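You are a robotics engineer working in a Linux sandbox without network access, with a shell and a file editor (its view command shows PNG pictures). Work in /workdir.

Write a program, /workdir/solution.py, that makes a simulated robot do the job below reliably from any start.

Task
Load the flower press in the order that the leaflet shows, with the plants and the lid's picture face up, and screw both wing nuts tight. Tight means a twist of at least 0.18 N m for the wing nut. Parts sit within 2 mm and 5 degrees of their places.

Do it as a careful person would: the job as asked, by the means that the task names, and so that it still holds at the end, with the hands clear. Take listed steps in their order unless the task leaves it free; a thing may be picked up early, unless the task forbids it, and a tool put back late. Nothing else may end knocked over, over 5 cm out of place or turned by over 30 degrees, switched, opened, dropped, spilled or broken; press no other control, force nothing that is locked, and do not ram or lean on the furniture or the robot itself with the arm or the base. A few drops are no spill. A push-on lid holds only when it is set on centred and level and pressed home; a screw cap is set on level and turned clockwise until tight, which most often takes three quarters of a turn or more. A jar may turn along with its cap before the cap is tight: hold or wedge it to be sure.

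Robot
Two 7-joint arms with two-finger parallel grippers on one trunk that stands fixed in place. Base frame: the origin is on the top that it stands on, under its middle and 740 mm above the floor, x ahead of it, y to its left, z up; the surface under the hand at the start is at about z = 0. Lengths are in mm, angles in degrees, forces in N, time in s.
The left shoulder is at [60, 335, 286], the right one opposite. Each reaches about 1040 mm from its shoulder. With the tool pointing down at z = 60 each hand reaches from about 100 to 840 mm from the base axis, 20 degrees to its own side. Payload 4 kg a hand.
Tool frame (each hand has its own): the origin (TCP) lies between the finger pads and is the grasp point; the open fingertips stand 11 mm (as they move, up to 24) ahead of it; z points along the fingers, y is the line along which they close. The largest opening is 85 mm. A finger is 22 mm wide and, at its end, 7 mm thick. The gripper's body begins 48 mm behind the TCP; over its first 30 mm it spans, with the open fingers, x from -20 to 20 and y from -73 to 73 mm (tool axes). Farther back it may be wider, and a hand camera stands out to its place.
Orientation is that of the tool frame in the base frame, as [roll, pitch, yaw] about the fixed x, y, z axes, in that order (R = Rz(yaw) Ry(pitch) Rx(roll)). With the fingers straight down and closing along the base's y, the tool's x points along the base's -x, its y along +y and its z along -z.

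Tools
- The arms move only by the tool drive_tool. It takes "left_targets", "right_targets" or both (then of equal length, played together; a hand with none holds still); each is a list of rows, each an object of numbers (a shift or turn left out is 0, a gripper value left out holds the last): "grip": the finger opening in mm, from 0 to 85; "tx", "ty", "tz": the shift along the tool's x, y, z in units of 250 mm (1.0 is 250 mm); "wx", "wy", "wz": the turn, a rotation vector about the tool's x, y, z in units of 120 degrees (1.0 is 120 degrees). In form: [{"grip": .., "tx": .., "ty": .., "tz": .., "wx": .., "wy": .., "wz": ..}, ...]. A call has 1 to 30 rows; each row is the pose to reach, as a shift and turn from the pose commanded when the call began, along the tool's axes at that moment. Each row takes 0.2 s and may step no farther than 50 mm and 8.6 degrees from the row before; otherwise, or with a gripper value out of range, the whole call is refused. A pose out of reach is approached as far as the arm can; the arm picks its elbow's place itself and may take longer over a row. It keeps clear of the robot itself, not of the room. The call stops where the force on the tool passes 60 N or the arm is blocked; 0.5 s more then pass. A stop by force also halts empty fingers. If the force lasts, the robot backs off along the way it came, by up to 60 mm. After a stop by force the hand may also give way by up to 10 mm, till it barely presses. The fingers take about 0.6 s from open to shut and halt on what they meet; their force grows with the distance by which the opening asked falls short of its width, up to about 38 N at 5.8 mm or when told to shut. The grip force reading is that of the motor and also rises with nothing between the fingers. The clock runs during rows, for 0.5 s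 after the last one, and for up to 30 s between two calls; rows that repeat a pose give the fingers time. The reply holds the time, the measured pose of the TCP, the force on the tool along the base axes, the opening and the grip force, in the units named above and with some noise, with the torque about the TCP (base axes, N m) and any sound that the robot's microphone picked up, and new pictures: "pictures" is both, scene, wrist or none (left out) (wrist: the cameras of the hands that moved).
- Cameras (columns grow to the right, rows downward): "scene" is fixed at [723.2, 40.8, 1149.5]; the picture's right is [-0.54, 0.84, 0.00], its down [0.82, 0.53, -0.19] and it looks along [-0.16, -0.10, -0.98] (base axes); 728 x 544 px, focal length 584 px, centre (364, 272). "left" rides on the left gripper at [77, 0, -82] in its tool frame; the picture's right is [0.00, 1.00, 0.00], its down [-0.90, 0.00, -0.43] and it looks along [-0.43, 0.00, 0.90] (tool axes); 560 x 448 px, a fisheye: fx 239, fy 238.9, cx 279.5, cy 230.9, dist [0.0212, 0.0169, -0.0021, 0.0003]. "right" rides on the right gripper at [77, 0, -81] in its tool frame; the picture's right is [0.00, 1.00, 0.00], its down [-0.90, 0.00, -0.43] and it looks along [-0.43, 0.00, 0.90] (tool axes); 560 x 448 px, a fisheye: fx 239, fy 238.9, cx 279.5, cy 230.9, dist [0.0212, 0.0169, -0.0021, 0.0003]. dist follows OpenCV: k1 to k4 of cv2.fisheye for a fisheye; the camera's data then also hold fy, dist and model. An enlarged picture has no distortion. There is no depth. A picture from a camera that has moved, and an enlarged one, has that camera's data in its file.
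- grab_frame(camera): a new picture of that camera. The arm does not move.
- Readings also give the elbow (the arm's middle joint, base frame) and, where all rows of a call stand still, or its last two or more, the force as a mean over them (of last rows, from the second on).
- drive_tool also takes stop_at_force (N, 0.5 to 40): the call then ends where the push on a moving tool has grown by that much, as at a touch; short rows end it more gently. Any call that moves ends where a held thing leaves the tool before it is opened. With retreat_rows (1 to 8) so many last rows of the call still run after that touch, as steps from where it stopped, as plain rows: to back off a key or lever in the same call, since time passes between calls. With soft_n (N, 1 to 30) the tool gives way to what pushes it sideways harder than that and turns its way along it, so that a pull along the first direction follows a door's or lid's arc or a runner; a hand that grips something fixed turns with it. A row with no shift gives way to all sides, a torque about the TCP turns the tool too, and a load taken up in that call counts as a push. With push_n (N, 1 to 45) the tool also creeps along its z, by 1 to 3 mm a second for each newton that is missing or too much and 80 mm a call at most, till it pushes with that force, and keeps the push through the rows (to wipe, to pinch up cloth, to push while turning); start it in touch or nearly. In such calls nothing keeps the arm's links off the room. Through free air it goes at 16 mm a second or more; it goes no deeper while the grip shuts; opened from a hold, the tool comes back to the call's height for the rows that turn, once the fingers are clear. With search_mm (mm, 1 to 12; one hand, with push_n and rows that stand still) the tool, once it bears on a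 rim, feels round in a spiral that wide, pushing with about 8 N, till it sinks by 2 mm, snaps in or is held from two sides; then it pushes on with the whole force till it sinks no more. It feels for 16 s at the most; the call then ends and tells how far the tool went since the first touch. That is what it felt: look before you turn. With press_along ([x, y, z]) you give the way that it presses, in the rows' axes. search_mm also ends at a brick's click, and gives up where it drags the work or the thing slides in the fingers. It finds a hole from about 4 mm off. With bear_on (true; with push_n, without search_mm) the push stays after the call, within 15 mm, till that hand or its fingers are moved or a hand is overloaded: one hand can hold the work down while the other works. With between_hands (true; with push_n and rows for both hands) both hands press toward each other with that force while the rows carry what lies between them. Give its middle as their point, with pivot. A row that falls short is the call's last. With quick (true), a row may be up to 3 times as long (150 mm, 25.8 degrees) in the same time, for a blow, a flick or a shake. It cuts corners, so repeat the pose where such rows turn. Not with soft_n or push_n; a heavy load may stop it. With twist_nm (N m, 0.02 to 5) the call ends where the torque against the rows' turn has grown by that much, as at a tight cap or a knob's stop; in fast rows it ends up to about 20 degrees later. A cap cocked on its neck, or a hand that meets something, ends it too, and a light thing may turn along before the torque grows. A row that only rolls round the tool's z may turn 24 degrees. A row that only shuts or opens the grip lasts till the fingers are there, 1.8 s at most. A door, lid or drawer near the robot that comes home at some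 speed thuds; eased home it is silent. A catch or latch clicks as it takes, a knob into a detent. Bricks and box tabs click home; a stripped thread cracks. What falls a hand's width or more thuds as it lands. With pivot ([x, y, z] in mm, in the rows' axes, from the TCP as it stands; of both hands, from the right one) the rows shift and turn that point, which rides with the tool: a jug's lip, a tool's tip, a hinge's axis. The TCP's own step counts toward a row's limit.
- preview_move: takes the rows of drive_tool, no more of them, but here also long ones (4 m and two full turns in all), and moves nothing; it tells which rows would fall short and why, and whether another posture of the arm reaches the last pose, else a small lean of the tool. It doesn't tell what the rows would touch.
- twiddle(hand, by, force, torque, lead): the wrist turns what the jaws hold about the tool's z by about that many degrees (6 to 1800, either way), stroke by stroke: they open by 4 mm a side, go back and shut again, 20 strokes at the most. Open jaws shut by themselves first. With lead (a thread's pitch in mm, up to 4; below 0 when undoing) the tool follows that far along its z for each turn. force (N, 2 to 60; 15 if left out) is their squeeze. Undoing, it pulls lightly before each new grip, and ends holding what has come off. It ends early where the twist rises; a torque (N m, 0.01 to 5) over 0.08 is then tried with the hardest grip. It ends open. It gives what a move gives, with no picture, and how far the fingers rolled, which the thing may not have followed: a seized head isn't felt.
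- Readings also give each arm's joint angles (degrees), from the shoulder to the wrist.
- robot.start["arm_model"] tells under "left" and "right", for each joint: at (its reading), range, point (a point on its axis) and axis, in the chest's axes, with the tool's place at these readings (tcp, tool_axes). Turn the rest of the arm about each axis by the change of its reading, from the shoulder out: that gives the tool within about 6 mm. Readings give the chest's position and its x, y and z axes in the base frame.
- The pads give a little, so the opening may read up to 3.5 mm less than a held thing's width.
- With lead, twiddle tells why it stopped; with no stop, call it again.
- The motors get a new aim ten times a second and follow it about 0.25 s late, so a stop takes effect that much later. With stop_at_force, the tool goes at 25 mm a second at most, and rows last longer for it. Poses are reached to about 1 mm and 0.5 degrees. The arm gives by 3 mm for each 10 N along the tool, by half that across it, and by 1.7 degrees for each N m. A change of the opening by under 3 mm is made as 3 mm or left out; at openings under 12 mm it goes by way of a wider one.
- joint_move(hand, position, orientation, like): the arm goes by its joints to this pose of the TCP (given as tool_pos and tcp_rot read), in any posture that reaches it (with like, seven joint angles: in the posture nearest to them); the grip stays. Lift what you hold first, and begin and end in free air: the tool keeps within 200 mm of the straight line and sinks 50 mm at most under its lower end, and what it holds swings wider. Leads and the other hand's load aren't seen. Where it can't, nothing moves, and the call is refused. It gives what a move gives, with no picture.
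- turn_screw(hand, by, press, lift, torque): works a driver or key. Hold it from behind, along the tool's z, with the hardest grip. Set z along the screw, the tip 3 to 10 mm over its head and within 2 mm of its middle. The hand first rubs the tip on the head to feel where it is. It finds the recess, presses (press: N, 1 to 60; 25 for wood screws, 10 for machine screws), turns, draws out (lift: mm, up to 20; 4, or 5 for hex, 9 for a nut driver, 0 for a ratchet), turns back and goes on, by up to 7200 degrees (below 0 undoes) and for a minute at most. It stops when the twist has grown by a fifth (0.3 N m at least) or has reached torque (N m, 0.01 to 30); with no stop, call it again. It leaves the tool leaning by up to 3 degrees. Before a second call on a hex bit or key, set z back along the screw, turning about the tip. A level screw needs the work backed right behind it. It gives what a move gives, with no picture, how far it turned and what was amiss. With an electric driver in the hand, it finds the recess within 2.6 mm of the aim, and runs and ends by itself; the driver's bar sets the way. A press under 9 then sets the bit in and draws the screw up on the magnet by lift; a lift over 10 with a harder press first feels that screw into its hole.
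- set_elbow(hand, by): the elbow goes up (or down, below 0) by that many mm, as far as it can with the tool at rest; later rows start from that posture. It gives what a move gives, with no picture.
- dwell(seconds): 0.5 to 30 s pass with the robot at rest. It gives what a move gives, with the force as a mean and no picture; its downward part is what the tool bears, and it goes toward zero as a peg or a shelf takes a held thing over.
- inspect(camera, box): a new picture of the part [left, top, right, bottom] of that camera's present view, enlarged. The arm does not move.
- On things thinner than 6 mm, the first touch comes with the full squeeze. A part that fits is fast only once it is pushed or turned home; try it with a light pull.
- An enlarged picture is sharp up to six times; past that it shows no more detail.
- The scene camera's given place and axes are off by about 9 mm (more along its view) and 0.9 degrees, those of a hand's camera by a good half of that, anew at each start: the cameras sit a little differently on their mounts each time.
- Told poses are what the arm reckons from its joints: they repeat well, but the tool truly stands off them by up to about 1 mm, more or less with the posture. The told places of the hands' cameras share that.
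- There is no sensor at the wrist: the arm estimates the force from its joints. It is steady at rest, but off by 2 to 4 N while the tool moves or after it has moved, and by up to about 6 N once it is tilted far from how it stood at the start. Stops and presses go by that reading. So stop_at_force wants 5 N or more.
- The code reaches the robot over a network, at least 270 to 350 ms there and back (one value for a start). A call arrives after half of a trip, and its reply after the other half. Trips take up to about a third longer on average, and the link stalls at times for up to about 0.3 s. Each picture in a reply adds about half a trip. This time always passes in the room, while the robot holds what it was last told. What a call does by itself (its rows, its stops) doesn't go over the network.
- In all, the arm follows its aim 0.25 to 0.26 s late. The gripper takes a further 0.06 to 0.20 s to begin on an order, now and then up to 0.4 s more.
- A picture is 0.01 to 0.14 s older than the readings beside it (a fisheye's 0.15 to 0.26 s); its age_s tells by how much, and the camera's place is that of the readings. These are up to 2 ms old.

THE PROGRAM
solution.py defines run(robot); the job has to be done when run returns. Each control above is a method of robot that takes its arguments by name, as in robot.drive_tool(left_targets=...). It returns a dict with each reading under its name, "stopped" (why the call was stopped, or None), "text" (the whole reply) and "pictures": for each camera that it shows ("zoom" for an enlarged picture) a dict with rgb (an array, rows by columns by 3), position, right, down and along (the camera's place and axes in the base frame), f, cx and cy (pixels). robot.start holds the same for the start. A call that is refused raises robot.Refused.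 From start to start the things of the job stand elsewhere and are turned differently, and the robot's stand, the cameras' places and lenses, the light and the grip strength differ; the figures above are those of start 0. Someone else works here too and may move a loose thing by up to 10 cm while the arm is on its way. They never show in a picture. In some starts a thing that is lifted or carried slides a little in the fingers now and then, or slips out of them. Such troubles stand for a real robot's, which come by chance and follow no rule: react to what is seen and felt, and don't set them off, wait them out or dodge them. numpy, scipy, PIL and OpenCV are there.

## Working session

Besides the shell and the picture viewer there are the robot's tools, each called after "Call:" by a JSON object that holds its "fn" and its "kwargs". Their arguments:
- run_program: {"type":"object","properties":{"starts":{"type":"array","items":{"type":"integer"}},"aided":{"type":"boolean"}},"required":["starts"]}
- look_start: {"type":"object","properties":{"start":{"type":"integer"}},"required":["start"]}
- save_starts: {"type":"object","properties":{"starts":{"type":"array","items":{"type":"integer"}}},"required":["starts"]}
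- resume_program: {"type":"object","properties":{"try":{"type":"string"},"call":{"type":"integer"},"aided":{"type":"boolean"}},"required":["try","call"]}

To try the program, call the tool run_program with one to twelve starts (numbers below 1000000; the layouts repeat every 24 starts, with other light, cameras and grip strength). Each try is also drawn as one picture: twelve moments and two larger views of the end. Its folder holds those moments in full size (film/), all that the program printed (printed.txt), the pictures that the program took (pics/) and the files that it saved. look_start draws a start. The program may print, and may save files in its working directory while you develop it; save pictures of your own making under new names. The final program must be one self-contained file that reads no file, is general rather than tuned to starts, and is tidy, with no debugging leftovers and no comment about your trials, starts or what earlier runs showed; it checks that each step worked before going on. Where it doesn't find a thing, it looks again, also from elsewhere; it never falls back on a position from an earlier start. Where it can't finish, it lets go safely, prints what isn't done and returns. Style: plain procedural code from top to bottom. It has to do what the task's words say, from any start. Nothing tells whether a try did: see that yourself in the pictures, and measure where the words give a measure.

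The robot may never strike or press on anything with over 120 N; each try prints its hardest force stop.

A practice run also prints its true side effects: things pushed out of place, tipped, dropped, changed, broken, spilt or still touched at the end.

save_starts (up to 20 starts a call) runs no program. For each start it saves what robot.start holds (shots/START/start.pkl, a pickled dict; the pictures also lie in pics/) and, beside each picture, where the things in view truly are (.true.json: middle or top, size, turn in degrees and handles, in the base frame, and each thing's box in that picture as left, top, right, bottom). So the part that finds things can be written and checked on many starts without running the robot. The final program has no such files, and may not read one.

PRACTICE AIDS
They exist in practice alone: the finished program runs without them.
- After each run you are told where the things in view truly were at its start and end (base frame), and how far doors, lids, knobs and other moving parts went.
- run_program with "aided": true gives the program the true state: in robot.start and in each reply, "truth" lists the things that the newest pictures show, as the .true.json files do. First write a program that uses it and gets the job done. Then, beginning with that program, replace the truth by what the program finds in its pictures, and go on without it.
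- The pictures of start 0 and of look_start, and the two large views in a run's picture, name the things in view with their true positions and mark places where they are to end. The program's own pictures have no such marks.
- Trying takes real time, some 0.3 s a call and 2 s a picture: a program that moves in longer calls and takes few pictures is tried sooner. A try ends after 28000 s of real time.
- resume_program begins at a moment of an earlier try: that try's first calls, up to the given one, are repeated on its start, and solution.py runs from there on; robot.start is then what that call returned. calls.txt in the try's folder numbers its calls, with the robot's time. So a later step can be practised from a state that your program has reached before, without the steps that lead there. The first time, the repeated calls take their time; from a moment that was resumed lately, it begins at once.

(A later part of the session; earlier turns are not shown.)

```bash
cd /workdir && cat parts/76_washer* parts/78_nut* parts/90_run* tmp/e6.py tmp/e7.py tmp/shim.py
```

```text
# ---------------------------------------------------------------- putting washers and nuts on the bolts

def end_for(hand):
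    """The end of the press that lies on a hand's side."""
    return int(SIDE[hand] * np.sign(state["press"][1][1, 0]))


def check_part(hand, kind, pose):
    """See a part again from just over it, its height being known. Gives its pose, or None if it has gone."""
    view = zoom(hand, middle_of(kind, pose), 26)
    seen, match = fit_part(kind, [view], pose, (2.0, 1.2, 0.8, 0.5), (3, 3, 0.1, 1, 1, 5))
    keep("check", view, seen, kind)
    say("check", kind, seen[0] - pose[0], match)
    return seen if match > 0.33 else None


def held_part(hand, kind, held):
    """Where a part sits in the fingers now, in the tool's frame, or None if it can't be made out."""
    tool = state["pose"][hand]
    view = zoom(hand, middle_of(kind, compose(tool, held)), 26)
    hinge = middle_of(kind, held)
    best, most = None, 0.0
    for size in (0, 1):
        for x, z, pitch in np.array(np.meshgrid((0, -3, 3), (0, 3), (0, -14, 14))).reshape(3, -1).T[size:1 + 17 * size]:
            guess = compose((hinge + [x, 0, z], turn(pitch * Y)), (held[0] - hinge, held[1]))
            pose, match = fit_part(kind, [view], compose(tool, guess), (1.6, 1.0, 0.6, 0.4), (3, 1, 1.5, 4, 15, 8), tool[1])
            if match > most + 0.02:
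                best, most = pose, match
        if most > 0.5:
            break
    if best is None:
        return None
    keep("inhand", view, best, kind)
    now = compose(invert(tool), best)
    say("inhand", kind, now[0], now[0] - held[0], turn_of(now[1] @ held[1].T), most)
    return now if most > 0.33 else None


def take_part(hand, kind, pose, grasp, opening, width, touch=False):
    """Reach a grasp that was planned for a part's pose and lift the part. Gives its pose in the tool, or None."""
    travel(hand, backed_off(grasp, 45), 105 if over_lid(pose[0], 130) else 78, grip=opening)
    move(hand, backed_off(grasp, 24), step=15)
    seen = check_part(hand, kind, pose)
    if seen is not None:
        grasp = (grasp[0] + at_height(middle_of(kind, seen) - middle_of(kind, pose), 0), grasp[1])
        settle(hand, backed_off(grasp, 16), 0.6, 3)
        arrived = reach_down(hand, 16, touch)
        held = compose(invert(state["pose"][hand]), seen)
        say("reached", arrived, local(grasp, state["pose"][hand][0]))
        if arrived and abs(set_grip(hand, 0) - width) < 3.2:
            state["taken from"] = state["aim"][hand]
            move(hand, raised(state["aim"][hand], 14), step=5)
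            return held[0] - middle_of(kind, held) * Y, held[1]
        set_grip(hand, opening)
    move(hand, backed_off(state["aim"][hand], 50), step=15)
    return None


def from_above(hand, pose, tips, width, yaws):
    """A grasp down a part's axis with the fingertips that far over its foot, at the handiest of the yaws."""
    upright = turn(unit(np.cross(Z, pose[1][:, 2])) * lean(pose[1][:, 2])) if lean(pose[1][:, 2]) > 6 else np.eye(3)
    axes = upright @ down(min(yaws, key=lambda yaw: abs(yaw_of(hand, down(yaw)) - 45)))
    return pose[0] + (tips + tip_reach(width)) * upright[:, 2], axes


def over_bolt(hand, held, yaw, rise):
    """The tool pose that puts a held part upright over the bolt on the hand's side."""
    axis = -held[1][:, 2]
    axes = facing(hand, yaw) @ turn(unit(np.cross(axis, Z)) * lean(axis))
    return state["tip"] + rise * Z - axes @ held[0], axes


def line_up(hand, kind, held, width, yaw):
    """Bring a held part to just over its bolt, by sight of both. Gives its pose in the tool, or None."""
    for attempt in range(4):
        state["tip"] = bolt_tip(end_for(hand))
        travel(hand, over_bolt(hand, held, yaw, 24), 100, step=25)
        held = held_part(hand, kind, held) if holds(hand, width, 2.5) else None
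        if held is None:
            return None
        tip = find_bolt(hand, state["tip"])
        if tip is not None:
            state["tip"] = tip
            move(hand, over_bolt(hand, held, yaw, 8), step=10)
            settle(hand, over_bolt(hand, held, yaw, 3), 0.45)
            return held if holds(hand, width, 2.5) else None
        if state["holding"]:
            return None
        search_press(hand, facing(hand, 90), attempt)
    return None


def washer_seated(hand):
    """The height of the washer on the hand's bolt over its place, or None if there is none."""
    tip = find_bolt(hand, bolt_tip(end_for(hand)))
    if tip is None:
        return None
    view = zoom(hand, at_height(tip, LID_TOP + 4), 26)
    fits = [fit_part("washer", [view], (at_height(tip, LID_TOP + rise), np.eye(3)), spread=(0.3, 0.3, 2, 8, 8, 1))
            for rise in (0, 2.5, 5, 7.5)]
    pose, match = max(fits, key=lambda fit: fit[1])
    keep("washer on", view, pose, "washer")
    say("washer on", pose[0] - at_height(tip, LID_TOP), lean(pose[1][:, 2]), match)
    return pose[0][2] - LID_TOP if match > 0.38 and flat_gap(pose[0], tip) < 2 else None


def thread_washer(hand, held):
    """Lower a held washer over its bolt and let it go on the lid."""
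    width = state["width"][hand]
    for _ in range(4):
        held = line_up(hand, "washer", held, width, 90)
        if held is None:
            return False
        lowest = min(place(state["pose"][hand], fingertip_corners(width))[:, 2].min(), place(state["pose"][hand], held[0])[2])
        move(hand, raised(state["aim"][hand], LID_TOP + 1.0 - lowest), step=2, stop_at_force=6)
        now = held_part(hand, "washer", held) if holds(hand, width, 2.5) else None
        foot = place(state["pose"][hand], (now or held)[0])
        say("washer foot", foot - state["tip"])
        if foot[2] < BOLT_TOP - 3.5:
            let_go(hand, 32, 30)
            return True
        held = now or held
        move(hand, raised(state["aim"][hand], 25), step=8)
    return False


def add_washer(hand):
    """Put a washer on the bolt on a hand's side, trying again after a miss or a slip."""
    near = None
    for attempt in range(7):
        found = find_part(hand, "washer", near)
        if found is None:
            return False
        pose = found[0]
        near = pose[0]
        if flat_gap(pose[0], bolt_tip(end_for(hand))) > 4:
            on_post = abs(pose[0][2] - BLOCK_TOP) < 3
            yaw = -SIDE[hand] * (90, 90, 0, 45, 135)[attempt % 5]
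            grasp = from_above(hand, pose, -2.5 if on_post else 0.3, 2 * WASHER_R, [yaw])
            held = take_part(hand, "washer", pose, grasp, 29, 2 * WASHER_R, not on_post)
            if held is None:
                continue
            if not thread_washer(hand, held) and holds(hand, 2 * WASHER_R, 3.2):
                put_back(hand, 29)
            near = state["pose"][hand][0]
        if flat_gap(near, bolt_tip(end_for(hand))) < 30:
            travel(hand, (at_height(bolt_tip(end_for(hand)), 105), facing(hand, 90)), 105, grip=45)
            if washer_seated(hand) is not None:
                return True
    return False

# ---------------------------------------------------------------- standing a nut up

def ground_round(pose, views):
    """Heights on a 1 mm grid round a lying nut: the mat where any picture shows it, else the board or the press."""
    centre, mat = at_height(middle_of("nut", pose), 0), False
    for view in views:
        rgb, seen, points = plane_view(view, (centre, np.eye(3)), (100, 100), 1.0)
        mat = mat | (cv2.medianBlur(is_mat(rgb).astype(np.uint8), 3) > 0) & seen
    disc = cv2.getStructuringElement(cv2.MORPH_ELLIPSE, (17, 17))
    heights = BOARD_TOP * cv2.morphologyEx((~mat).astype(np.uint8), cv2.MORPH_OPEN, disc)
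    x, y, _ = np.moveaxis(local(state["press"], points), -1, 0)
    heights[(np.abs(x) < BASE[0] / 2 + 1) & (np.abs(y) < BASE[1] / 2 + 1)] = LID_TOP
    lowest = place(pose, state["models"]["nut"]["points"])[:, 2].min()
    floor = min((0, BOARD_TOP, BLOCK_TOP, LID_TOP), key=lambda level: abs(level - lowest))
    return centre, np.maximum(heights, floor)


def wing_grasps(hand, pose, ground):
    """Ways to take a lying nut by its wing tips, the camera on the wings' side; the best first, each with its hold."""
    tip = tip_reach(WING_SPAN)
    heights = cv2.dilate(ground[1], np.ones((3, 3)))
    soles = np.array([[x, side * y, tip] for x in np.linspace(-11.5, 11.5, 7) for side in (1, -1) for y in (18, 21, 24.5, 28)])
    rims = np.array([[[side * x, y, z] for x, z in np.linspace(WING[2], WING[3], 5) for y in (-WING_Y, WING_Y)]
                     for side in (1, -1)])
    contact, along, across = place(pose, WING[3][1] * Z), pose[1][:, 2], pose[1][:, 0]
    depths, options = np.arange(-14, 7.1, 0.5), []
    for share in (0, 0.5, 1):
        closing = unit(across * [1, 1, share])
        under = unit(closing * closing[2] - Z)
        ahead = np.cross(closing, under) * np.sign(np.cross(closing, under) @ along)
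        for pitch in (0, 8, 16, 24):
            axes = np.column_stack([ahead, np.cross(under, ahead), under]) @ turn(-pitch * Y)
            for offset in (0, 2, -2, 4, -4, 6, 8, 10, 12, 14):
                places = contact + (np.outer(depths - tip, Z) - offset * X) @ axes.T
                points = places[:, None] + soles @ axes.T
                cells = np.clip(np.round(points[..., :2] - ground[0][:2]).astype(int) + 50, 0, 100)
                clear = np.cumprod((points[..., 2] > heights[cells[..., 0], cells[..., 1]] + 0.2).all(axis=1))
                grasp = (places[max(clear.sum() - 1, 0)], axes)
                x, _, z = np.moveaxis(local(grasp, place(pose, rims)), -1, 0)
                hold = np.minimum(np.minimum(11 - np.abs(x), tip - z), 4 - 0.35 * (WING[3][1] - rims[..., 2])).max(axis=1).min()
                swing = np.degrees(np.arccos(-axes[:, 2] @ along))
                below = -local(pose, place(grasp, fingertip_corners(WING_SPAN)))[:, 2].min()
                skew = np.degrees(np.arccos(min(closing @ across, 1)))
                cost = -hold + 0.05 * max(swing - 75, 0) + 0.3 * max(below + 1.5, 0) + 0.03 * skew + 0.02 * abs(offset)
                if wrist_span(hand, grasp) > 260:
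                    options.append((cost, grasp, hold, clear.sum() < len(depths)))
    return [option[1:] for option in sorted(options, key=lambda option: option[0])]


def drag_nut(hand, pose, ground):
    """Draw a lying nut clear of what stands beside it, with the shut fingertips on its hub."""
    hub, back = place(pose, 3 * Z), -unit(at_height(pose[1][:, 2], 0))
    high = np.argwhere(ground[1] > ground[1].min()) - 50
    high = high[np.linalg.norm(high, axis=1) < 28]
    away = back if len(high) == 0 else -unit(at_height(high.mean(axis=0), 0))
    axes = down(min((heading(back), heading(-back)), key=lambda yaw: abs(yaw_of(hand, down(yaw)) - 45)))
    touch = (hub + (HUB_R + tip_reach(0)) * Z, axes)
    travel(hand, raised(touch, 40), 105, grip=0)
    move(hand, raised(touch, 8), step=15)
    move(hand, raised(touch, -4), step=1.5, stop_at_force=5)
    start = raised(state["aim"][hand], -1.8)
    move(hand, start, (start[0] + 20 * away, axes), step=2.5)
    move(hand, raised(state["aim"][hand], 50), step=10)


def sight_bolt(hand, z):
    """Find the bolt on the hand's side afresh, from straight over it."""
    axes = facing(hand, 90)
    for attempt in range(4):
        travel(hand, camera_over(hand, bolt_tip(end_for(hand)), axes, z), z, step=25)
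        tip = find_bolt(hand, bolt_tip(end_for(hand)))
        if tip is not None:
            return tip
        search_press(hand, axes, attempt)
    return None


def stand_nut(hand, held):
    """Set a nut that is held by its wing tips on the lid: upright, or on its side if the arm can't swing so far."""
    width, inward = state["width"][hand], -SIDE[hand] * Y
    move(hand, raised(state["aim"][hand], 40), step=15)
    tip = sight_bolt(hand, 112)
    held = held_part(hand, "nut", held) if tip is not None and holds(hand, width, 3) else None
    if held is None:
        return None
    axes = facing(hand, 90)
    axis = axes @ held[1][:, 2]
    axes = turn(unit(np.cross(axis, Z)) * lean(axis)) @ axes
    axes = turn((heading(inward) - heading(axes[:, 2])) * Z) @ axes
    swing = lean(-axes[:, 2])
    axes = turn(np.cross(Z, inward) * (max(swing - 86, 0) if swing < 102 else 90)) @ axes
    solid = np.vstack([place(held, state["models"]["nut"]["points"]), fingertip_corners(width)]) @ axes.T
    goal = (at_height(tip + 32 * inward - axes @ place(held, 4 * Z), LID_TOP - solid[:, 2].min()), axes)
    say("stand", swing, goal[0], (axes @ held[0])[2] - solid[:, 2].min())
    if not move(hand, (at_height(goal[0], 112), axes), raised(goal, 6), step=12) or not holds(hand, width, 3):
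        return None
    move(hand, raised(goal, -4), step=1.5, stop_at_force=5)
    centre = middle_of("nut", compose(state["pose"][hand], held))
    say("stood", state["pose"][hand][0] - goal[0])
    set_grip(hand, 46)
    high = raised(state["aim"][hand], 50)
    move(hand, raised(state["aim"][hand], 10), high, (high[0], facing(hand, 90)), step=15)
    return centre


def take_nut(hand, near):
    """Get a nut into the hand upright, by its hub. Gives its pose in the tool's frame, or None."""
    found, misses = None, 0
    for _ in range(12):
        found = found or find_part(hand, "nut", near)
        if found is None:
            return None
        (pose, views), found = found, None
        near = middle_of("nut", pose)
        if lean(pose[1][:, 2]) < 30:
            yaw = heading(pose[1][:, 0])
            held = take_part(hand, "nut", pose, from_above(hand, pose, 2.2, 2 * HUB_R, (yaw, yaw + 180)), 22, 2 * HUB_R)
            if held is not None:
                return held
        else:
            ground = ground_round(pose, views)
            grasps = wing_grasps(hand, pose, ground)
            keep("ground", ground, pose, grasps[:1])
            if not grasps or grasps[0][1] < 1.6 or misses == 2:
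                say("drag", grasps and grasps[0][1])
                drag_nut(hand, pose, ground)
                misses = 0
            else:
                grasp, hold, touch = grasps[0]
                say("wings", hold, touch, lean(-grasp[1][:, 2]), yaw_of(hand, grasp[1]), local(grasp, place(pose, WING[3][1] * Z)))
                held = take_part(hand, "nut", pose, grasp, 41, WING_SPAN - 1, touch)
                misses = misses + 1 if held is None else 0
                if held is not None:
                    near = stand_nut(hand, held)
                    if near is None:
                        if state["width"][hand] > 5:
                            put_back(hand, 44)
                        near = at_height(state["pose"][hand][0], 12)
        found = measure_part(hand, "nut", near)
    return None


# ---------------------------------------------------------------- screwing a nut on

def hold_press(hand):
    """Take the lid across its width at the hand's own end, leaning away from the other end."""
    for attempt in range(4):
        press, end = state["press"], end_for(hand)
        axes = down(heading(-end * press[1][:, 0]))
        travel(hand, (at_height(place(press, end * 70 * X), 125), axes), 110, grip=72)
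        view = look(hand)
        seen = press_in(view, press[0], 120)
        keep("holdview", view)
        if seen is None:
            search_press(hand, axes, attempt)
            continue
        state["press"] = seen
        if flat_gap(seen[0], press[0]) > 15:
            continue
        axes = down(heading(-end * seen[1][:, 0])) @ turn(33 * Y)
        grasp = backed_off((at_height(place(seen, end * 72 * X), LID_TOP - 9), axes), tip_reach(PLATE[1]))
        move(hand, (at_height(grasp[0], 125), axes), raised(grasp, 25), step=20)
        if move(hand, grasp, step=5, stop_at_force=8):
            set_grip(hand, 0)
            if holds(hand, PLATE[1], 2.5):
                state["holding"] = hand
                return True
        let_go(hand, 72, 70)
    return False


def about_bolt(pose, angle):
    """The pose turned clockwise round the bolt."""
    return compose((state["tip"], turn(-angle * Z)), (pose[0] - state["tip"], pose[1]))

# ---------------------------------------------------------------- the job

def begin(robot):
    state.clear()
    state.update(robot=robot, pose={}, width={}, force={}, joints={}, lens={}, seat={}, plates=[], stack=[],
                 busy="right", mount={name: np.zeros(6) for name in (*HANDS, "scene")})
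    state.update(models={kind: part_model(kind) for kind in MIDDLE}, fitted={kind: [] for kind in MIDDLE}, holding=None)
    note(robot.start)
    state["aim"] = dict(state["pose"])
    for hand in HANDS:
        state["lens"][hand] = make_view(robot.start["pictures"][hand], hand)
        state["seat"][hand] = compose(invert(state["pose"][hand]), state["lens"][hand]["told"])


SAVED={7:({'left': [-3.402,-1.762,10.119,0.302,-0.561,0.187],'right': [-5.728,-2.404,2.611,0.097,0.209,-0.132]},(442.47,71.79,108.21)),
4:({'left': [-1.962,-1.997,-6.044,-0.174,-0.118,-0.138],'right': [1.131,0.538,-11.973,-0.598,-0.428,0.146]},(463.96,74.93,77.96)),
8:({'left': [-0.646,2.158,2.453,0.293,-0.408,0.186],'right': [7.594,3.301,2.168,-0.112,-0.225,-0.04]},(465.4,-2.94,115.66)),
10:({'left': [0.491,3.214,-6.601,-0.171,0.154,0.262],'right': [1.184,1.243,-9.436,0.127,-0.274,-0.315]},(441.63,-33.39,83.8)),
22:({'left': [0.407,0.966,4.159,-0.047,0.333,-0.034],'right': [-2.084,-6.632,-2.037,-0.22,0.218,-0.577]},(461.68,21.73,81.0))}
def again(robot,s):
    m,(x,y,a)=SAVED[s]; rebegin(robot,m); state['stack']=list(ORDER); state['press']=(np.array([x,y,14.]),turn(a*Z))
def rebegin(robot, mounts):
    class R: pass
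    r=R(); r.start=dict(robot.dwell(seconds=.5)); r.start['pictures']={h:robot.grab_frame(camera=h)['pictures'][h] for h in HANDS}
    begin(r); state['robot']=robot
    for h,m in mounts.items(): state['mount'][h]=np.array(m,float)
def run(robot):
    again(robot,7)
    for h in HANDS:
        if not add_washer(h): say('NOWASHER'); return
        state['fitted']['washer'].append(end_for(h))
    say('WASHERS DONE')
    h='left'
    held=take_nut(h,None)
    if held is None: say('NONUT'); return
    say('NUT TAKEN')
    park(h)
    if not hold_press(OTHER[h]): say('NOHOLD'); return
    held=line_up(h,'nut',held,state['width'][h],45+SIDE[h]*-105)
    say('LINED',held,state['tip'],state['press'][0],heading(state['press'][1][:,0]))

# ---- dev shim
import pickle, traceback
np.set_printoptions(suppress=True, linewidth=200, precision=2)
_LOG = []
_KEEP = []
def say(*a):
    a = [round(float(x), 2) if isinstance(x, (float, np.floating)) else x for x in a]
    _LOG.append('[%d %.0fs] ' % (_N[0], _N[1]) + ' '.join(str(x) for x in a))
_N = [0, 0.0]
def keep(tag, *things):
    def small(t):
        if isinstance(t, dict) and 'rgb' in t:
            return dict(t, rgb=cv2.imencode('.png', t['rgb'].astype(np.uint8))[1])
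        if isinstance(t, list): return [small(u) for u in t]
        return t
    _KEEP.append((tag, _N[0], {h: m.copy() for h, m in state['mount'].items()}, [small(t) for t in things]))
class _Spy:
    def __init__(s, r): s._r = r; s.start = r.start; s.Refused = r.Refused
    def __getattr__(s, name):
        f = getattr(s._r, name)
        def g(**kw):
            r = f(**kw); _N[0] += 1
            if 'time_s' in r: _N[1] = r['time_s']
            if 'truth' in r: state['truth'] = r['truth']
            if 'left_tool_pos' in r:
                hs = [h for h in HANDS if h + '_targets' in kw or kw.get('hand') == h] or HANDS
                extra = {k: v for k, v in kw.items() if not k.endswith('_targets')}
                for h in hs:
                    _LOG.append('   #%d %s %s %s %s F%s M%s w%s/%s J%s %s %s' % (_N[0], name[:5], h[0], r[h + '_tool_pos'], r[h + '_tcp_rot'], r[h + '_force'], r[h + '_moment'], r[h + '_gripper_width'], r[h + '_finger_force'], [int(round(a)) for a in r[h + '_joint angles']], extra or '', r['stopped'] or ''))
                odd = [l for l in r['text'].split('\n') if not l.startswith(('left_', 'right_', 'chest', 'time_s', 'left joints allow', 'right joints allow'))]
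                if odd: _LOG.append('   TEXT ' + ' | '.join(odd))
            return r
        return g
_run = run
def run(robot):
    try:
        _run(_Spy(robot))
    except Exception:
        _LOG.append(traceback.format_exc()); print(traceback.format_exc()[-600:])
    open('log.txt', 'w').write('\n'.join(_LOG) + '\n')
    pickle.dump((state.get('seat'), _KEEP), open('keep.pkl', 'wb'))
```

```bash
cd /workdir && cat parts/50_plates* parts/60_calib* parts/65_press*
```

```text
# ---------------------------------------------------------------- finding the plates

def outline_scores(image, seen, size):
    """For each pixel of a 2 mm grid: how well a bright upright rectangle of that size fits there."""
    length, width = int(round(size[0] / 4)), int(round(size[1] / 4))
    sides = []
    for axis, half, span in ((0, length, 2 * width - 5), (1, width, 2 * length - 7)):
        step = np.roll(image, -1, axis) - np.roll(image, 1, axis)
        known = np.roll(seen, -2, axis) & np.roll(seen, 2, axis)
        window = (span, 1) if axis == 0 else (1, span)
        slack = np.ones((3, 1) if axis == 0 else (1, 3), np.uint8)
        for sign in (1, -1):
            edge = np.where(known, np.clip(-sign * step / 0.2, 0, 1), 0.3).astype(np.float32)
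            edge = cv2.dilate(cv2.blur(edge, window), slack)
            sides.append(np.roll(edge, -sign * half, axis))
    sides = np.array(sides)
    return 0.6 * sides.mean(axis=0) + 0.4 * sides.min(axis=0)


def rectangles(view, centre, reach, z, size):
    """Poses at which rectangles of that size seem to lie near a place, the best first."""
    side = 2 * reach + size[0] + 20
    rgb, seen, points = plane_view(view, (at_height(centre, z), np.eye(3)), (side, side), 0.5)
    mat = cv2.blur(is_mat(rgb).astype(np.float32), (2, 2))
    bright = np.log(np.maximum(rgb[..., 0], rgb[..., 2]) + 20) - 0.4 * mat
    stack = np.dstack([bright, seen, mat]).astype(np.float32)
    middle = (len(stack) - 1) / 2
    found = []
    for yaw in np.arange(0, 180, 2.0):
        warp = cv2.getRotationMatrix2D((middle, middle), -yaw, 1)
        turned = cv2.warpAffine(stack, warp, stack.shape[:2])
        score = outline_scores(turned[..., 0], turned[..., 1] > 0.9, size)
        inner = cv2.blur(turned[..., 1:], (int(size[1] / 2) - 4, int(size[0] / 2) - 4))
        score = cv2.blur(score, (3, 3)) * (inner[..., 0] > 0.8) * (inner[..., 1] < 0.55)
        for row, column in zip(*np.nonzero((score > 0.5) & (score == cv2.dilate(score, np.ones((9, 9)))))):
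            offset = turn(yaw * Z) @ [2 * (row - middle), 2 * (column - middle), 0]
            if np.hypot(*offset[:2]) < reach:
                found.append((score[row, column], at_height(centre, z) + offset, yaw))
    poses = []
    for score, position, yaw in sorted(found, key=lambda item: -item[0]):
        if all(flat_gap(position, other[0]) > 35 for other in poses):
            poses.append((position, turn(yaw * Z), score))
    return poses


def kind_in(view, pose):
    """Which plate an enlarged picture of its middle shows, told by its print against its own ground; or None."""
    rgb, seen, points = plane_view(view, pose, (70, 42), 2.0)
    seen &= ~behind_gripper(view, points)
    if seen.mean() < 0.3:
        return None
    colours = rgb[seen] + 5
    red, green, blue = colours.T
    if np.mean(green * green < 0.85 * red * blue) > 0.25:
        return "daisy"
    ground = np.median(colours[blue >= np.percentile(blue, 60)], axis=0)
    red, green, blue = (colours / ground).T
    if np.mean((green > 1.12 * red) & (green > 1.12 * blue)) > 0.08:
        return "fern"
    if np.mean((red > 1.05 * green) & (green < 0.8)) > 0.15:
        return "lid" if ground[2] < ground[0] else None
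    if np.percentile(green, 10) < 0.6 or np.mean(is_mat(colours)) > 0.5:
        return None
    return "blotter" if ground[2] > 0.84 * ground[0] else "card"


def has_hole(view, pose):
    """Whether a hole shows where a plate has the one that is nearer to the camera."""
    end = np.sign(local(pose, camera_pose(view)[0])[0])
    rgb, seen, points = plane_view(view, (place(pose, end * BOLT_X * X), pose[1]), (16, 24), 1.0)
    red = cv2.blur(rgb[..., 0], (3, 3))
    hidden = not seen.all() or behind_gripper(view, points).any()
    return hidden or red[3:-3, 7:-7].min() < 0.85 * np.median(red)


def part_of_press(kind, pose):
    """Whether something that looks like a loose plate is the top of the stack."""
    if flat_gap(pose[0], state["press"][0]) > 15:
        return False
    return kind == state["stack"][-1] if state["stack"] else lean(pose[1][:, 2]) < 5 and pose[0][2] < 30


def overlap(a, b):
    x, y, _ = local(a, b[0])
    return abs(x) < 120 and abs(y) < 15 and abs(a[1][:, 0] @ b[1][:, 0]) > 0.95


def plates_in(views, centre, reach, heights=(20, 5)):
    """The poses of the plates that the pictures show near a place, the nearest first."""
    guesses = [guess for z in heights for view in views for guess in rectangles(view, centre, reach, z, PLATE)]
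    found = []
    for position, axes, _ in guesses:
        if all(flat_gap(position, pose[0]) > 6 for support, pose in found if support > 0.9):
            pose, support = fit_plate(views, (position, axes), "card", (8, 5, 3, 1.5))
            holed = flat_gap(pose[0], state["press"][0]) < 100 or any(has_hole(view, pose) for view in views)
            if support > 0.7 and holed and lean(pose[1][:, 2]) < 28 and -8 < pose[0][2] < 75:
                found.append((support, pose))
    poses = []
    for _, pose in sorted(found, key=lambda item: -item[0]):
        if not any(overlap(other, pose) for other in poses):
            poses.append(pose)
    return sorted(poses, key=lambda pose: flat_gap(pose[0], centre))


def remember(kind, pose):
    state["plates"] = [plate for plate in state["plates"] if flat_gap(plate["pose"][0], pose[0]) > 25]
    if kind is not None and not part_of_press(kind, pose):
        state["plates"].append({"kind": kind, "pose": pose})


def survey_plates(hand, x, y, heights=(20, 5)):
    """Look down from two places at a height and list the loose plates that both pictures agree on."""
    park(OTHER[hand])
    views = []
    for aside in (35, -35):
        travel(hand, (np.array([max(x, 370), y + aside, 215.0]), facing(hand, 175)), 130, grip=85)
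        views.append(look(hand))
    keep("survey", views)
    for pose in plates_in(views, np.array([x, y, 0.0]), 260, heights):
        if all(flat_gap(plate["pose"][0], pose[0]) > 15 for plate in state["plates"]):
            close = zoom(hand, pose[0], 40)
            kind = kind_in(close, pose)
            keep("kind", close, pose, kind)
            say("plate", kind, pose[0], heading(pose[1][:, 0]), lean(pose[1][:, 2]))
            remember(kind, pose)

# ---------------------------------------------------------------- calibrating

def solve_mount(views, poses):
    """The error of the camera's mount that makes several pictures of the bare base agree."""
    found = [outline_edges(view, pose, "base", 1.0) for view, pose in zip(views, poses)]
    middle = at_height(np.mean([pose[0] for pose in poses], axis=0), BASE_TOP)

    def base_at(x):
        return middle + [x[6], x[7], 0], turn((heading(poses[0][1][:, 0]) + x[8]) * Z)

    def residuals(x):
        return np.concatenate([misfit(edges, base_at(x), x[9], x[:6]) for edges in found] + [x[9:] / 0.5])

    result = least_squares(residuals, np.zeros(10), loss="soft_l1", f_scale=0.3)
    worst = max(np.median(np.abs(misfit(edges, base_at(result.x), result.x[9], result.x[:6]))) for edges in found)
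    return result.x[:6], base_at(result.x), worst


def base_in(view, centre, reach):
    """The bare base in one picture, or None."""
    best, least = None, np.inf
    guesses = [guess for z in (0, -7, 7) for guess in rectangles(view, centre, reach, centre[2] + z, BASE)]
    for position, axes, _ in guesses:
        pose, support = fit_plate([view], (position, axes), "base", (10, 6, 3, 1.5), tilt=1.0)
        rim, _, _ = plane_view(view, pose, (BASE[0] + 16, BASE[1] + 30), 0.5)
        alone = np.mean(is_mat(rim[:, [0, -1]]))
        doubt = 1 - support + 1 - alone + abs(pose[0][2] - centre[2]) / 60
        if support > 0.7 and alone > 0.5 and doubt < least:
            best, least = pose, doubt
    return best if best is None or best[1][1, 0] > 0 else (best[0], best[1] @ turn(180 * Z))


def find_base(hand):
    for x, y in ((500, 0), (500, 120), (500, -120), (600, 0)):
        travel(hand, (np.array([x, y, 200.0]), down(180)), 130, grip=85)
        base = base_in(look(hand), np.array([x - 20, y, BASE_TOP]), 200)
        if base is not None:
            return base
    return None


def refine_height(hand):
    """Take the last error out of the camera's height: a bolt tip has to stay put when it is seen from all sides."""
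    axes, guess = facing(hand, 90), bolt_tip(-SIDE[hand] * np.sign(state["press"][1][1, 0]))
    slopes, tips = [], []
    for offset in (70 * X, 70 * axes[:, 0], -70 * X, -25 * axes[:, 0]):
        travel(hand, camera_over(hand, guess + offset, axes, 92), 92)
        tip = find_bolt(hand, guess)
        if tip is not None:
            ray = tip - camera_pose(lens_now(hand))[0]
            slopes.append(ray[:2] / ray[2])
            tips.append(tip[:2])
    if len(tips) < 3:
        return False
    slopes, tips = slopes - np.mean(slopes, axis=0), tips - np.mean(tips, axis=0)
    rise = np.sum(slopes * tips) / np.sum(slopes * slopes)
    say("rise", rise, (tips - rise * slopes).round(2).tolist())
    state["mount"][hand][:3] += rise * -Z @ state["seat"][hand][1]
    return np.abs(tips - rise * slopes).max() < 1.0


def calibrate(hand):
    """Measure how the hand's camera sits on its mount, from several views of the bare base."""
    park(OTHER[hand])
    for _ in range(3):
        base = state.get("press") or find_base(hand)
        if base is None:
            return False
        views, poses = [], []
        for yaw, x, y, z in ((180, 30, 0, 180), (180, 30, 0, 90), (90, 0, -40, 90), (0, -30, 0, 90),
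                             (90, 90, -40, 130), (90, -70, -40, 130)):
            travel(hand, (at_height(base[0], z) + [x, -SIDE[hand] * y, 0], facing(hand, yaw)), 90, grip=85)
            view = look(hand)
            keep("calib", view)
            pose = base_in(view, base[0], 60)
            if pose is not None:
                views.append(view)
                poses.append(pose)
        state.pop("press", None)
        if len(views) >= 5:
            mount, base, worst = solve_mount(views, poses)
            say("cal", hand, len(views), mount, base[0], heading(base[1][:, 0]), worst)
            if worst < 1.2:
                state["mount"][hand], state["press"] = mount, base
                if refine_height(hand):
                    return True
    return False


# ---------------------------------------------------------------- finding the press

def bolt_tip(end):
    return at_height(place(state["press"], end * BOLT_X * X), BOLT_TOP)


def bolt_edges(tip, eye):
    """The edges that the end of a bolt shows: its flat top, its chamfer and the sides of its shank."""
    flat, flat_tangents = ring(tip, 2.0, 24)
    rim, rim_tangents = ring(tip - 1.5 * Z, 3.0, 32)
    away = unit(at_height(tip - eye, 0))
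    outer = (rim - tip) @ away > -0.5
    shank = np.array([tip + side * 3 * np.cross(Z, away) - depth * Z for side in (1, -1) for depth in np.arange(2.5, 7)])
    return (np.vstack([flat, rim[outer], shank]),
            np.vstack([flat_tangents, rim_tangents[outer], np.tile(Z, (len(shank), 1))]))


def find_bolt(hand, guess):
    view = zoom(hand, guess, 14)
    tip, score = best_shift(view, *bolt_edges(guess, camera_pose(view)[0]), guess, 6)
    keep("bolt", view, guess, tip)
    say("bolt", tip - guess, score)
    return tip if score > 0.33 else None


def camera_over(hand, point, axes, z):
    """The tool pose at height z that puts its camera straight over a point."""
    return at_height(point - axes @ camera_seat(hand), z), axes


def camera_seat(hand):
    return place(state["seat"][hand], state["mount"][hand][:3])


def stack_height():
    return BASE_TOP + sum(THICK[kind] for kind in state["stack"])


def press_in(view, centre, reach):
    """The press in one picture, by the outline of what lies on top of it, or None."""
    top = state["stack"][-1] if state["stack"] else "base"
    best, least = None, 0.9
    for position, axes, _ in rectangles(view, centre, reach, stack_height(), BASE if len(state["stack"]) < 4 else PLATE):
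        pose, support = fit_plate([view], (position, axes), top, (5, 3, 1.5), tilt=0.5, height=1.0)
        rim, _, _ = plane_view(view, pose, (BASE[0] + 16, BASE[1] + 70), 0.5)
        doubt = 1 - support + 1 - np.mean(is_mat(rim[:, [0, -1]]))
        doubt += any(flat_gap(plate["pose"][0], pose[0]) < 10 for plate in state["plates"])
        say("  press?", pose[0], support, doubt)
        if doubt < least:
            best, least = pose, doubt
    if best is None:
        return None
    yaw = heading(state["press"][1][:, 0])
    return at_height(best[0], BASE_TOP), turn((yaw + wrap(heading(best[1][:, 0]) - yaw, 180)) * Z)


def search_press(hand, axes, attempt):
    """Look for the press from higher up, past whatever the hand holds."""
    press = state["press"]
    side = (1, -1)[attempt % 2] * np.sign(press[1][0, 1])
    target = place(press, [40 * np.sign(axes[:, 0] @ press[1][:, 0]), 130 * side, 0])
    target[0] = max(target[0], 370)
    travel(hand, camera_over(hand, target, axes, 190 + 20 * attempt), 110)
    view = look(hand)
    keep("search", view)
    state["press"] = press_in(view, press[0], 160) or press


def measure_press(hand, axes, z, aside):
    """Find both bolt tips closely, with the tool turned so and the camera that far to their side."""
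    for attempt in range(4):
        press = state["press"]
        toward = np.sign(axes[:, 0] @ press[1][:, 0])
        beside = aside * press[1][:, 1] * np.sign(press[1][0, 1]) * (1, -1)[attempt // 2]
        tips = {}
        for end in (-toward, toward):
            travel(hand, camera_over(hand, bolt_tip(end) + beside, axes, z), z, step=30)
            tips[end] = find_bolt(hand, bolt_tip(end))
            if tips[end] is None:
                break
        else:
            say("spacing", np.linalg.norm(tips[1] - tips[-1]))
            if abs(np.linalg.norm(tips[1] - tips[-1]) - 2 * BOLT_X) < 1.6:
                state["press"] = (at_height((tips[1] + tips[-1]) / 2, BASE_TOP), turn(heading(tips[1] - tips[-1]) * Z))
                return True
        search_press(hand, axes, attempt)
    return False
```

```bash
cd /workdir && cat parts/70_stack* tmp/e5.py; cat tmp/ed.py tmp/show.py; cat sm.sh lg.sh; ls runs | tail -12
```

```text
# ---------------------------------------------------------------- stacking the plates

def hand_for(position):
    return "left" if position[1] > state["press"][0][1] else "right"


def fingertip_corners(opening):
    """The corners of both fingertips in the tool's frame."""
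    return np.array([[x, side * (opening / 2 + y), tip_reach(opening)]
                     for side in (1, -1) for x in (-11, 11) for y in (0, 7)])


def side_gaps(plate, along):
    """The free room beside each long edge of a plate, where a finger would go down at that place."""
    gaps = np.array([40.0, 40.0])
    others = [other["pose"] for other in state["plates"]]
    others.append((at_height(state["press"][0], stack_height()), state["press"][1]))
    grid = np.array([[x, y, 0] for x in np.linspace(-98, 98, 99) for y in np.linspace(-27, 27, 10)])
    for other in [other for other in others if flat_gap(other[0], plate[0]) > 30]:
        x, y, z = local(plate, place(other, grid)).T
        near = (np.abs(x - along) < 15) & (z > -9)
        for k, side in enumerate((1, -1)):
            gaps[k] = min(gaps[k], np.min(side * y[near & (side * y > 0)] - PLATE[1] / 2, initial=40))
    return gaps


def on_block(plate, kind):
    return abs(plate[0][2] - THICK[kind] - BLOCK_TOP) < 4 and flat_gap(plate[0], state["press"][0]) > 100


def plate_grasps(hand, plate, kind):
    """Ways to take a plate across its width, the best first, each with the room that it leaves the fingers."""
    depth = THICK[kind] + (3.0 if on_block(plate, kind) else -1.5 if kind == "lid" else -1.0)
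    options = []
    for flip in (0, 180):
        axes = plate[1] @ turn(flip * Z) @ turn(180 * X)
        for along in (-8, 0, -16, 10, -24, 20, -32, 30):
            offset = along * (1 if flip == 0 else -1)
            room = side_gaps(plate, offset).min()
            for pitch in (0, 6, 12, 18, 24):
                tilted = axes @ turn(-pitch * Y)
                lowest = (fingertip_corners(PLATE[1]) @ tilted.T @ plate[1][:, 2]).min()
                grasp = (place(plate, [offset, 0, -depth - lowest]), tilted)
                yaw = yaw_of(hand, tilted)
                if wrist_span(hand, grasp) > 256 and -115 < yaw < 170:
                    cost = abs(along + 8) / 12 + pitch / 6 + abs(yaw - 60) / 120 + 3 * max(0, 14 - room)
                    options.append((cost, grasp, room))
    return [option[1:] for option in sorted(options, key=lambda option: option[0])]


def backed_off(pose, by):
    return pose[0] - by * pose[1][:, 2], pose[1]


def close_look(hand, plate):
    """Hover over a plate and measure it afresh. Gives its pose, or None if it isn't there."""
    kind, pose = plate["kind"], plate["pose"]
    for _ in range(3):
        grasps = plate_grasps(hand, pose, kind)
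        remember(None, pose)
        if not grasps:
            return None
        travel(hand, raised(grasps[0][0], 60), 110, grip=66)
        view = look(hand)
        keep("hover", view, pose)
        found = None
        for seen in plates_in([view], pose[0], 130, sorted({round(pose[0][2] / 7) * 7, 21, 7})):
            if found is None:
                close = zoom(hand, seen[0], 40)
                what = kind_in(close, seen)
                keep("kind", close, seen, what)
                found = seen if what == kind and not part_of_press(what, seen) else None
            for other in state["plates"]:
                if flat_gap(other["pose"][0], seen[0]) < 12:
                    other["pose"] = seen
        if found is None:
            return None
        found, support = fit_plate([view], found, kind, (2, 1))
        say("close", kind, found[0], heading(found[1][:, 0]), lean(found[1][:, 2]), support)
        steady = flat_gap(found[0], pose[0]) < 10 and abs(found[1][:, 0] @ pose[1][:, 0]) > 0.99
        pose = found
        remember(kind, pose)
        if steady:
            return pose
    return None


def make_room(hand, pose, grasp):
    """Slide a plate away from a neighbour that leaves no room for a finger, with the shut fingertips."""
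    gaps = side_gaps(pose, 0)
    away = pose[1][:, 1] * np.sign(gaps[0] - gaps[1])
    distance = np.clip(13.5 - gaps.min(), 3, min(8, abs(gaps[0] - gaps[1]) / 2 + 1))
    touch = (pose[0] - distance / 2 * away + tip_reach(0) * Z, facing(hand, yaw_of(hand, grasp[1])))
    move(hand, raised(touch, 30), raised(touch, 4), grip=0, step=10)
    move(hand, raised(touch, -4), step=1, stop_at_force=5)
    start = raised(state["aim"][hand], -1.5)
    move(hand, start, (start[0] + distance * away, start[1]), step=1.5)
    move(hand, raised(state["aim"][hand], 50), step=10)


def holds(hand, width, margin=2.0):
    return abs(state["width"][hand] - width) < margin


def let_go(hand, opening, rise=45.0):
    set_grip(hand, opening)
    move(hand, raised(state["aim"][hand], 8), raised(state["aim"][hand], rise), step=20)


def reach_down(hand, distance, touch):
    """Advance along the fingers; with touch, on to the ground. Tells whether the hand got there."""
    start = state["pose"][hand]
    goal = compose(state["aim"][hand], ((distance + 5 * touch) * Z, np.eye(3)))
    arrived = move(hand, goal, step=4, stop_at_force=6)
    return arrived or local(start, state["pose"][hand][0])[2] > distance - 2


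def pick_plate(hand, pose, kind, attempt):
    """Take a plate. Gives its pose in the tool's frame, or None."""
    grasps = plate_grasps(hand, pose, kind)
    if not grasps:
        return None
    grasp, room = grasps[0] if attempt < 3 else grasps[min(3 * attempt, len(grasps) - 1)]
    say("grasp", grasp[0], yaw_of(hand, grasp[1]), lean(-grasp[1][:, 2]), room)
    if room < 10.5 and attempt < 4:
        make_room(hand, pose, grasp)
        return None
    opening = PLATE[1] + np.clip(room - 7, 4, 11)
    move(hand, backed_off(grasp, 22), grip=opening, step=20)
    settle(hand, backed_off(grasp, 16), 0.7, 2)
    arrived = reach_down(hand, 16, kind != "lid" and not on_block(pose, kind))
    view = look(hand)
    seen, support = fit_plate([view], pose, kind, (3, 1.5, 0.8))
    keep("between", view, seen)
    say("between", arrived, seen[0] - pose[0], support)
    if arrived and support > 0.55:
        held = compose(invert(state["pose"][hand]), seen)
        set_grip(hand, 0 if kind == "lid" else PLATE[1] - 4)
        if holds(hand, PLATE[1] + 0.3):
            remember(None, pose)
            state["taken from"] = state["aim"][hand]
            move(hand, raised(state["aim"][hand], 12), step=6)
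            return held[0] * [1, 0, 1], held[1] if held[1][0, 0] > 0 else held[1] @ turn(180 * Z)
    let_go(hand, opening, 60)
    return None


def put_back(hand, opening):
    """Set what the hand holds down where it came from."""
    travel(hand, raised(state["taken from"], 15), 100)
    move(hand, state["taken from"], step=3, stop_at_force=6)
    let_go(hand, opening, 60)


def measure_held(hand, held, kind, closely):
    """Where a plate sits in the fingers now, in the tool's frame, or None if it can't be made out."""
    view = look(hand)
    tool = tool_pose(view)
    best, support = fit_plate([view], compose(tool, held), kind, (5, 3, 1.5, 0.8))
    if support < 0.7:
        for pitch in (0, -5, 5, -10, 10, -17, 17):
            for shift in (0, -10, 10):
                guess = compose(tool, compose((held[0] + shift * X, turn(pitch * Y)), (np.zeros(3), held[1])))
                pose, share = fit_plate([view], guess, kind, (8, 4, 2, 0.8))
                if share > support and abs(local(tool, pose[0])[1]) < 4:
                    best, support = pose, share
    views = [view]
    if closely and support > 0.5:
        views = [zoom(hand, place(best, x * X), 38) for x in (75, -80)]
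        best, support = fit_plate(views, best, kind, (1.5, 0.8, 0.5))
    held = compose(invert(tool), best)
    keep("held", [view] + views[:2 * closely], best)
    say("held", kind, held[0], turn_of(held[1] @ turn(180 * X)), support)
    return held if support > 0.5 else None


def over_press(held, top, way):
    """The tool pose that puts a held plate over the bolts, with its face at that height."""
    press = state["press"]
    axes = press[1] if way @ press[1][:, 0] > 0 else press[1] @ turn(180 * Z)
    return compose((at_height(press[0], top), axes), invert(held))


def thread_plate(hand, held, kind):
    """Lower a held plate over both bolts and let it go on the stack."""
    width = PLATE[1] + 0.3
    way = facing(hand, 90)[:, 0] * np.sign(held[1][0, 0])
    for _ in range(5):
        carry = over_press(held, BOLT_TOP + THICK[kind] + 14, way)
        if not holds(hand, width) or not measure_press(hand, carry[1], carry[0][2], 48) or not holds(hand, width):
            return False
        held = measure_held(hand, held, kind, True)
        if held is None:
            return False
        ready = over_press(held, BOLT_TOP + THICK[kind] + 3, way)
        move(hand, raised(ready, 9), step=20)
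        settle(hand, ready, 0.5)
        entered = move(hand, raised(state["aim"][hand], -11), step=2.5, stop_at_force=6)
        if not holds(hand, width):
            return False
        now = measure_held(hand, held, kind, False)
        say("entered", entered)
        if entered and now is not None:
            ends = place(compose(state["pose"][hand], now), [BOLT_X * X, -BOLT_X * X])
            say("ends", ends[:, 2] - THICK[kind])
            if ends[:, 2].max() - THICK[kind] < BOLT_TOP - 4.5:
                lowest = min(place(state["pose"][hand], fingertip_corners(PLATE[1]))[:, 2].min() - 0.8,
                             ends[:, 2].mean() - THICK[kind])
                move(hand, raised(state["aim"][hand], stack_height() + 0.3 - lowest), step=5, stop_at_force=6)
                let_go(hand, 64, 105 - state["aim"][hand][0][2])
                return True
        held = now or held
        move(hand, raised(state["aim"][hand], 30), step=8)
    return False


def plate_seated(hand, kind):
    """Whether that plate shows on top of the stack, with both bolts standing clear."""
    top = (at_height(state["press"][0], stack_height() + THICK[kind]), state["press"][1])
    close = zoom(hand, top[0], 40)
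    keep("seated", [close], top)
    say("seated", kind, kind_in(close, top))
    return kind_in(close, top) == kind and all(find_bolt(hand, bolt_tip(end)) is not None for end in (-1, 1))


def lies_in_place(pose, kind):
    press = state["press"]
    return (flat_gap(pose[0], press[0]) < 3.5 and abs(pose[1][:, 0] @ press[1][:, 0]) > 0.999
            and abs(pose[0][2] - stack_height() - THICK[kind]) < 2.5 and lean(pose[1][:, 2]) < 3)


def loose_plate(kind, hand):
    """A loose plate of that kind, on the hand's own side if there is one; looks round if none is known."""
    stations = [(side, x, y * SIDE[side]) for x, y in ((470, 290), (330, 330), (600, 290), (520, 60))
                for side in (hand, OTHER[hand])]
    for station in [None] + stations:
        if station is not None:
            survey_plates(*station)
        plates = [plate for plate in state["plates"] if plate["kind"] == kind]
        if plates:
            return min(plates, key=lambda plate: (flat_gap(plate["pose"][0], state["press"][0]) > 110,
                                                  hand_for(plate["pose"][0]) != hand))
    return None


def add_plate(kind):
    """Put the next plate on the stack, trying again after a miss or a slip."""
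    for attempt in range(8):
        plate = loose_plate(kind, state["busy"])
        if plate is None:
            return False
        hand = state["busy"] = hand_for(plate["pose"][0])
        park(OTHER[hand])
        pose = close_look(hand, plate)
        if pose is None:
            continue
        if lies_in_place(pose, kind) and plate_seated(hand, kind):
            remember(None, pose)
            return True
        held = pick_plate(hand, pose, kind, attempt)
        if held is None:
            continue
        if thread_plate(hand, held, kind) and plate_seated(hand, kind):
            return True
        say("FAILED to thread", kind)
        if holds(hand, PLATE[1] + 0.3):
            put_back(hand, 64)
        state["plates"] = []
        survey_plates(hand, *state["pose"][hand][0][:2], (5, 20, 35, 50, 64))
    return False
def true(name):
    T=state['robot'].start['truth']; T=T['things'] if isinstance(T,dict) else T
    return [t for t in T if t['name']==name]
def run(robot):
    begin(robot)
    for h in HANDS:
        if not calibrate(h): say('NOCAL'); return
    survey_plates('right',470,-290)
    for kind in ORDER:
        if not add_plate(kind): say('NOPLATE',kind); break
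        state['stack'].append(kind)
    say('STATE',{k:(state[k] if k!='mount' else {h:m.round(3).tolist() for h,m in state[k].items()}) for k in ('mount','stack')},state['press'][0],heading(state['press'][1][:,0]))
    for h in HANDS:
        if state['width'][h]<58: return
    for h in HANDS:
        park(OTHER[h])
        for x in (430,600):
            travel(h,(np.array([x,370*SIDE[h],170.]),facing(h,160)),130,grip=85)
            keep('small',look(h))
        for t in true('wing nut'):
            c=np.array(t['centre'],float)
            if hand_for(c)!=h: continue
            vs=[]
            for yaw,off in ((150,70),(150,0),(40,0),(-70,0)):
                R=facing(h,yaw)
                travel(h,(at_height(c,75)-off*R[:,0],R),75)
                vs.append(zoom(h,c,30))
            keep('nut',vs,t)
        for t in true('brass washer'):
            c=np.array(t['centre'],float)
            if hand_for(c)!=h: continue
            R=facing(h,90); vs=[]
            for off in (70,0):
                travel(h,(at_height(c,75)-off*R[:,0],R),75)
                vs.append(zoom(h,c,30))
            keep('washer',vs,t)
def sub(f,a,b,n=1):
    f=f if '/' in f else __import__('glob').glob('/workdir/parts/'+f+'*')[0]
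    s=open(f).read(); assert a in s,(f,a); open(f,'w').write(s.replace(a,b) if n==0 else s.replace(a,b,n))
from dev import *
K=load(sys.argv[1]); ims=[];lab=[]
sel=sys.argv[4].split(',') if len(sys.argv)>4 else None
for i,k in enumerate(K):
    if sel and k[0] not in sel and str(i) not in sel: continue
    for a in use(k):
        for v in (a if isinstance(a,list) else [a]):
            if isinstance(v,dict) and 'rgb' in v: ims.append(u8(v)); lab.append(f'{i} {k[0]} #{k[1]}')
mont(ims,'tmp/m.png',int(sys.argv[2]),float(sys.argv[3]),lab)
#!/bin/bash
# sm.sh NNN [regex]: say-lines only
./lg.sh $1 400 | grep -v '^#' | grep -E "${2:-.}" | sed 's/  */ /g; s/\[ /[/g; s/ \]/]/g' | cut -c1-${3:-130}
#!/bin/bash
cat $(ls -d /workdir/runs/$1* | tail -1)/log.txt | sed 's/, /,/g; s/^   //; s/ drive//; s/stopped in row \([0-9]*\) ([a-z]* hand)/STOP\1/; s/the force on the tool changed by as much as was asked; the commanded pose.*/force/' | grep -v '^TEXT STOP' | cut -c1-${2:-220}
010_start7
011_start7
012_start7
013_start7
014_start7
015_start22
015_start4
015_start7
016_start10
016_start4
016_start7
016_start8
```

Call:
{"fn": "resume_program", "kwargs": {"try": "016_start7", "call": 326}}

```text
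start 7: the program ran to its end; ended at 698 s after 149 calls; force stops 0; side effects: press layer7 is still touched; press nut1 is still touched; picture: runs/017_start7/film.png
truly, at the start (base frame, mm): flower press base middle [442.0, 71.0, 30.0], turned 108.0 degrees; corrugated card middle [422.0, -234.0, 20.0], turned 88.0 degrees; daisy sheet middle [586.0, -240.0, 20.0], turned 88.0 degrees; blotter middle [340.0, -232.0, 20.0], turned 88.0 degrees; corrugated card middle [578.0, 313.0, 20.0], turned 90.0 degrees; fern sheet middle [414.0, 313.0, 20.0], turned 90.0 degrees; blotter middle [496.0, 313.0, 20.0], turned 90.0 degrees; corrugated card middle [504.0, -237.0, 20.0], turned 88.0 degrees; press lid middle [253.0, 366.0, 17.0], turned -19.0 degrees; brass washer middle [544.0, -372.0, 20.0], turned 88.0 degrees; brass washer middle [540.0, 446.0, 20.0], turned 90.0 degrees; wing nut middle [469.0, -369.0, 19.0], turned 178.0 degrees; wing nut middle [387.0, 458.0, 15.0], turned -147.0 degrees; fern sheet board middle [455.0, 340.0, 11.0], turned 90.0 degrees; flower press leaflet middle [170.0, 32.0, 133.0], turned 90.0 degrees; daisy sheet board middle [462.0, -263.0, 11.0], turned 88.0 degrees
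truly, at the end (base frame, mm): flower press base middle [443.0, 71.0, 30.0], turned 108.0 degrees; corrugated card middle [443.0, 72.0, 26.0], turned 108.0 degrees; daisy sheet middle [444.0, 71.0, 19.0], turned 108.0 degrees; blotter middle [442.0, 71.0, 22.0], turned 108.0 degrees; corrugated card middle [442.0, 71.0, 35.0], turned 108.0 degrees; fern sheet middle [442.0, 71.0, 29.0], turned 108.0 degrees; blotter middle [442.0, 72.0, 32.0], turned 108.0 degrees; corrugated card middle [443.0, 71.0, 16.0], turned 108.0 degrees; press lid middle [442.0, 71.0, 43.0], turned -72.0 degrees; brass washer middle [468.0, -7.0, 51.0], turned 87.0 degrees; brass washer middle [417.0, 149.0, 51.0], turned 89.0 degrees; wing nut middle [469.0, -369.0, 19.0], turned 178.0 degrees; wing nut middle [417.0, 150.0, 73.0], turned 61.0 degrees; fern sheet board middle [455.0, 340.0, 11.0], turned 90.0 degrees; daisy sheet board middle [462.0, -263.0, 11.0], turned 88.0 degrees; flower press leaflet middle [170.0, 32.0, 133.0], turned 90.0 degrees
```

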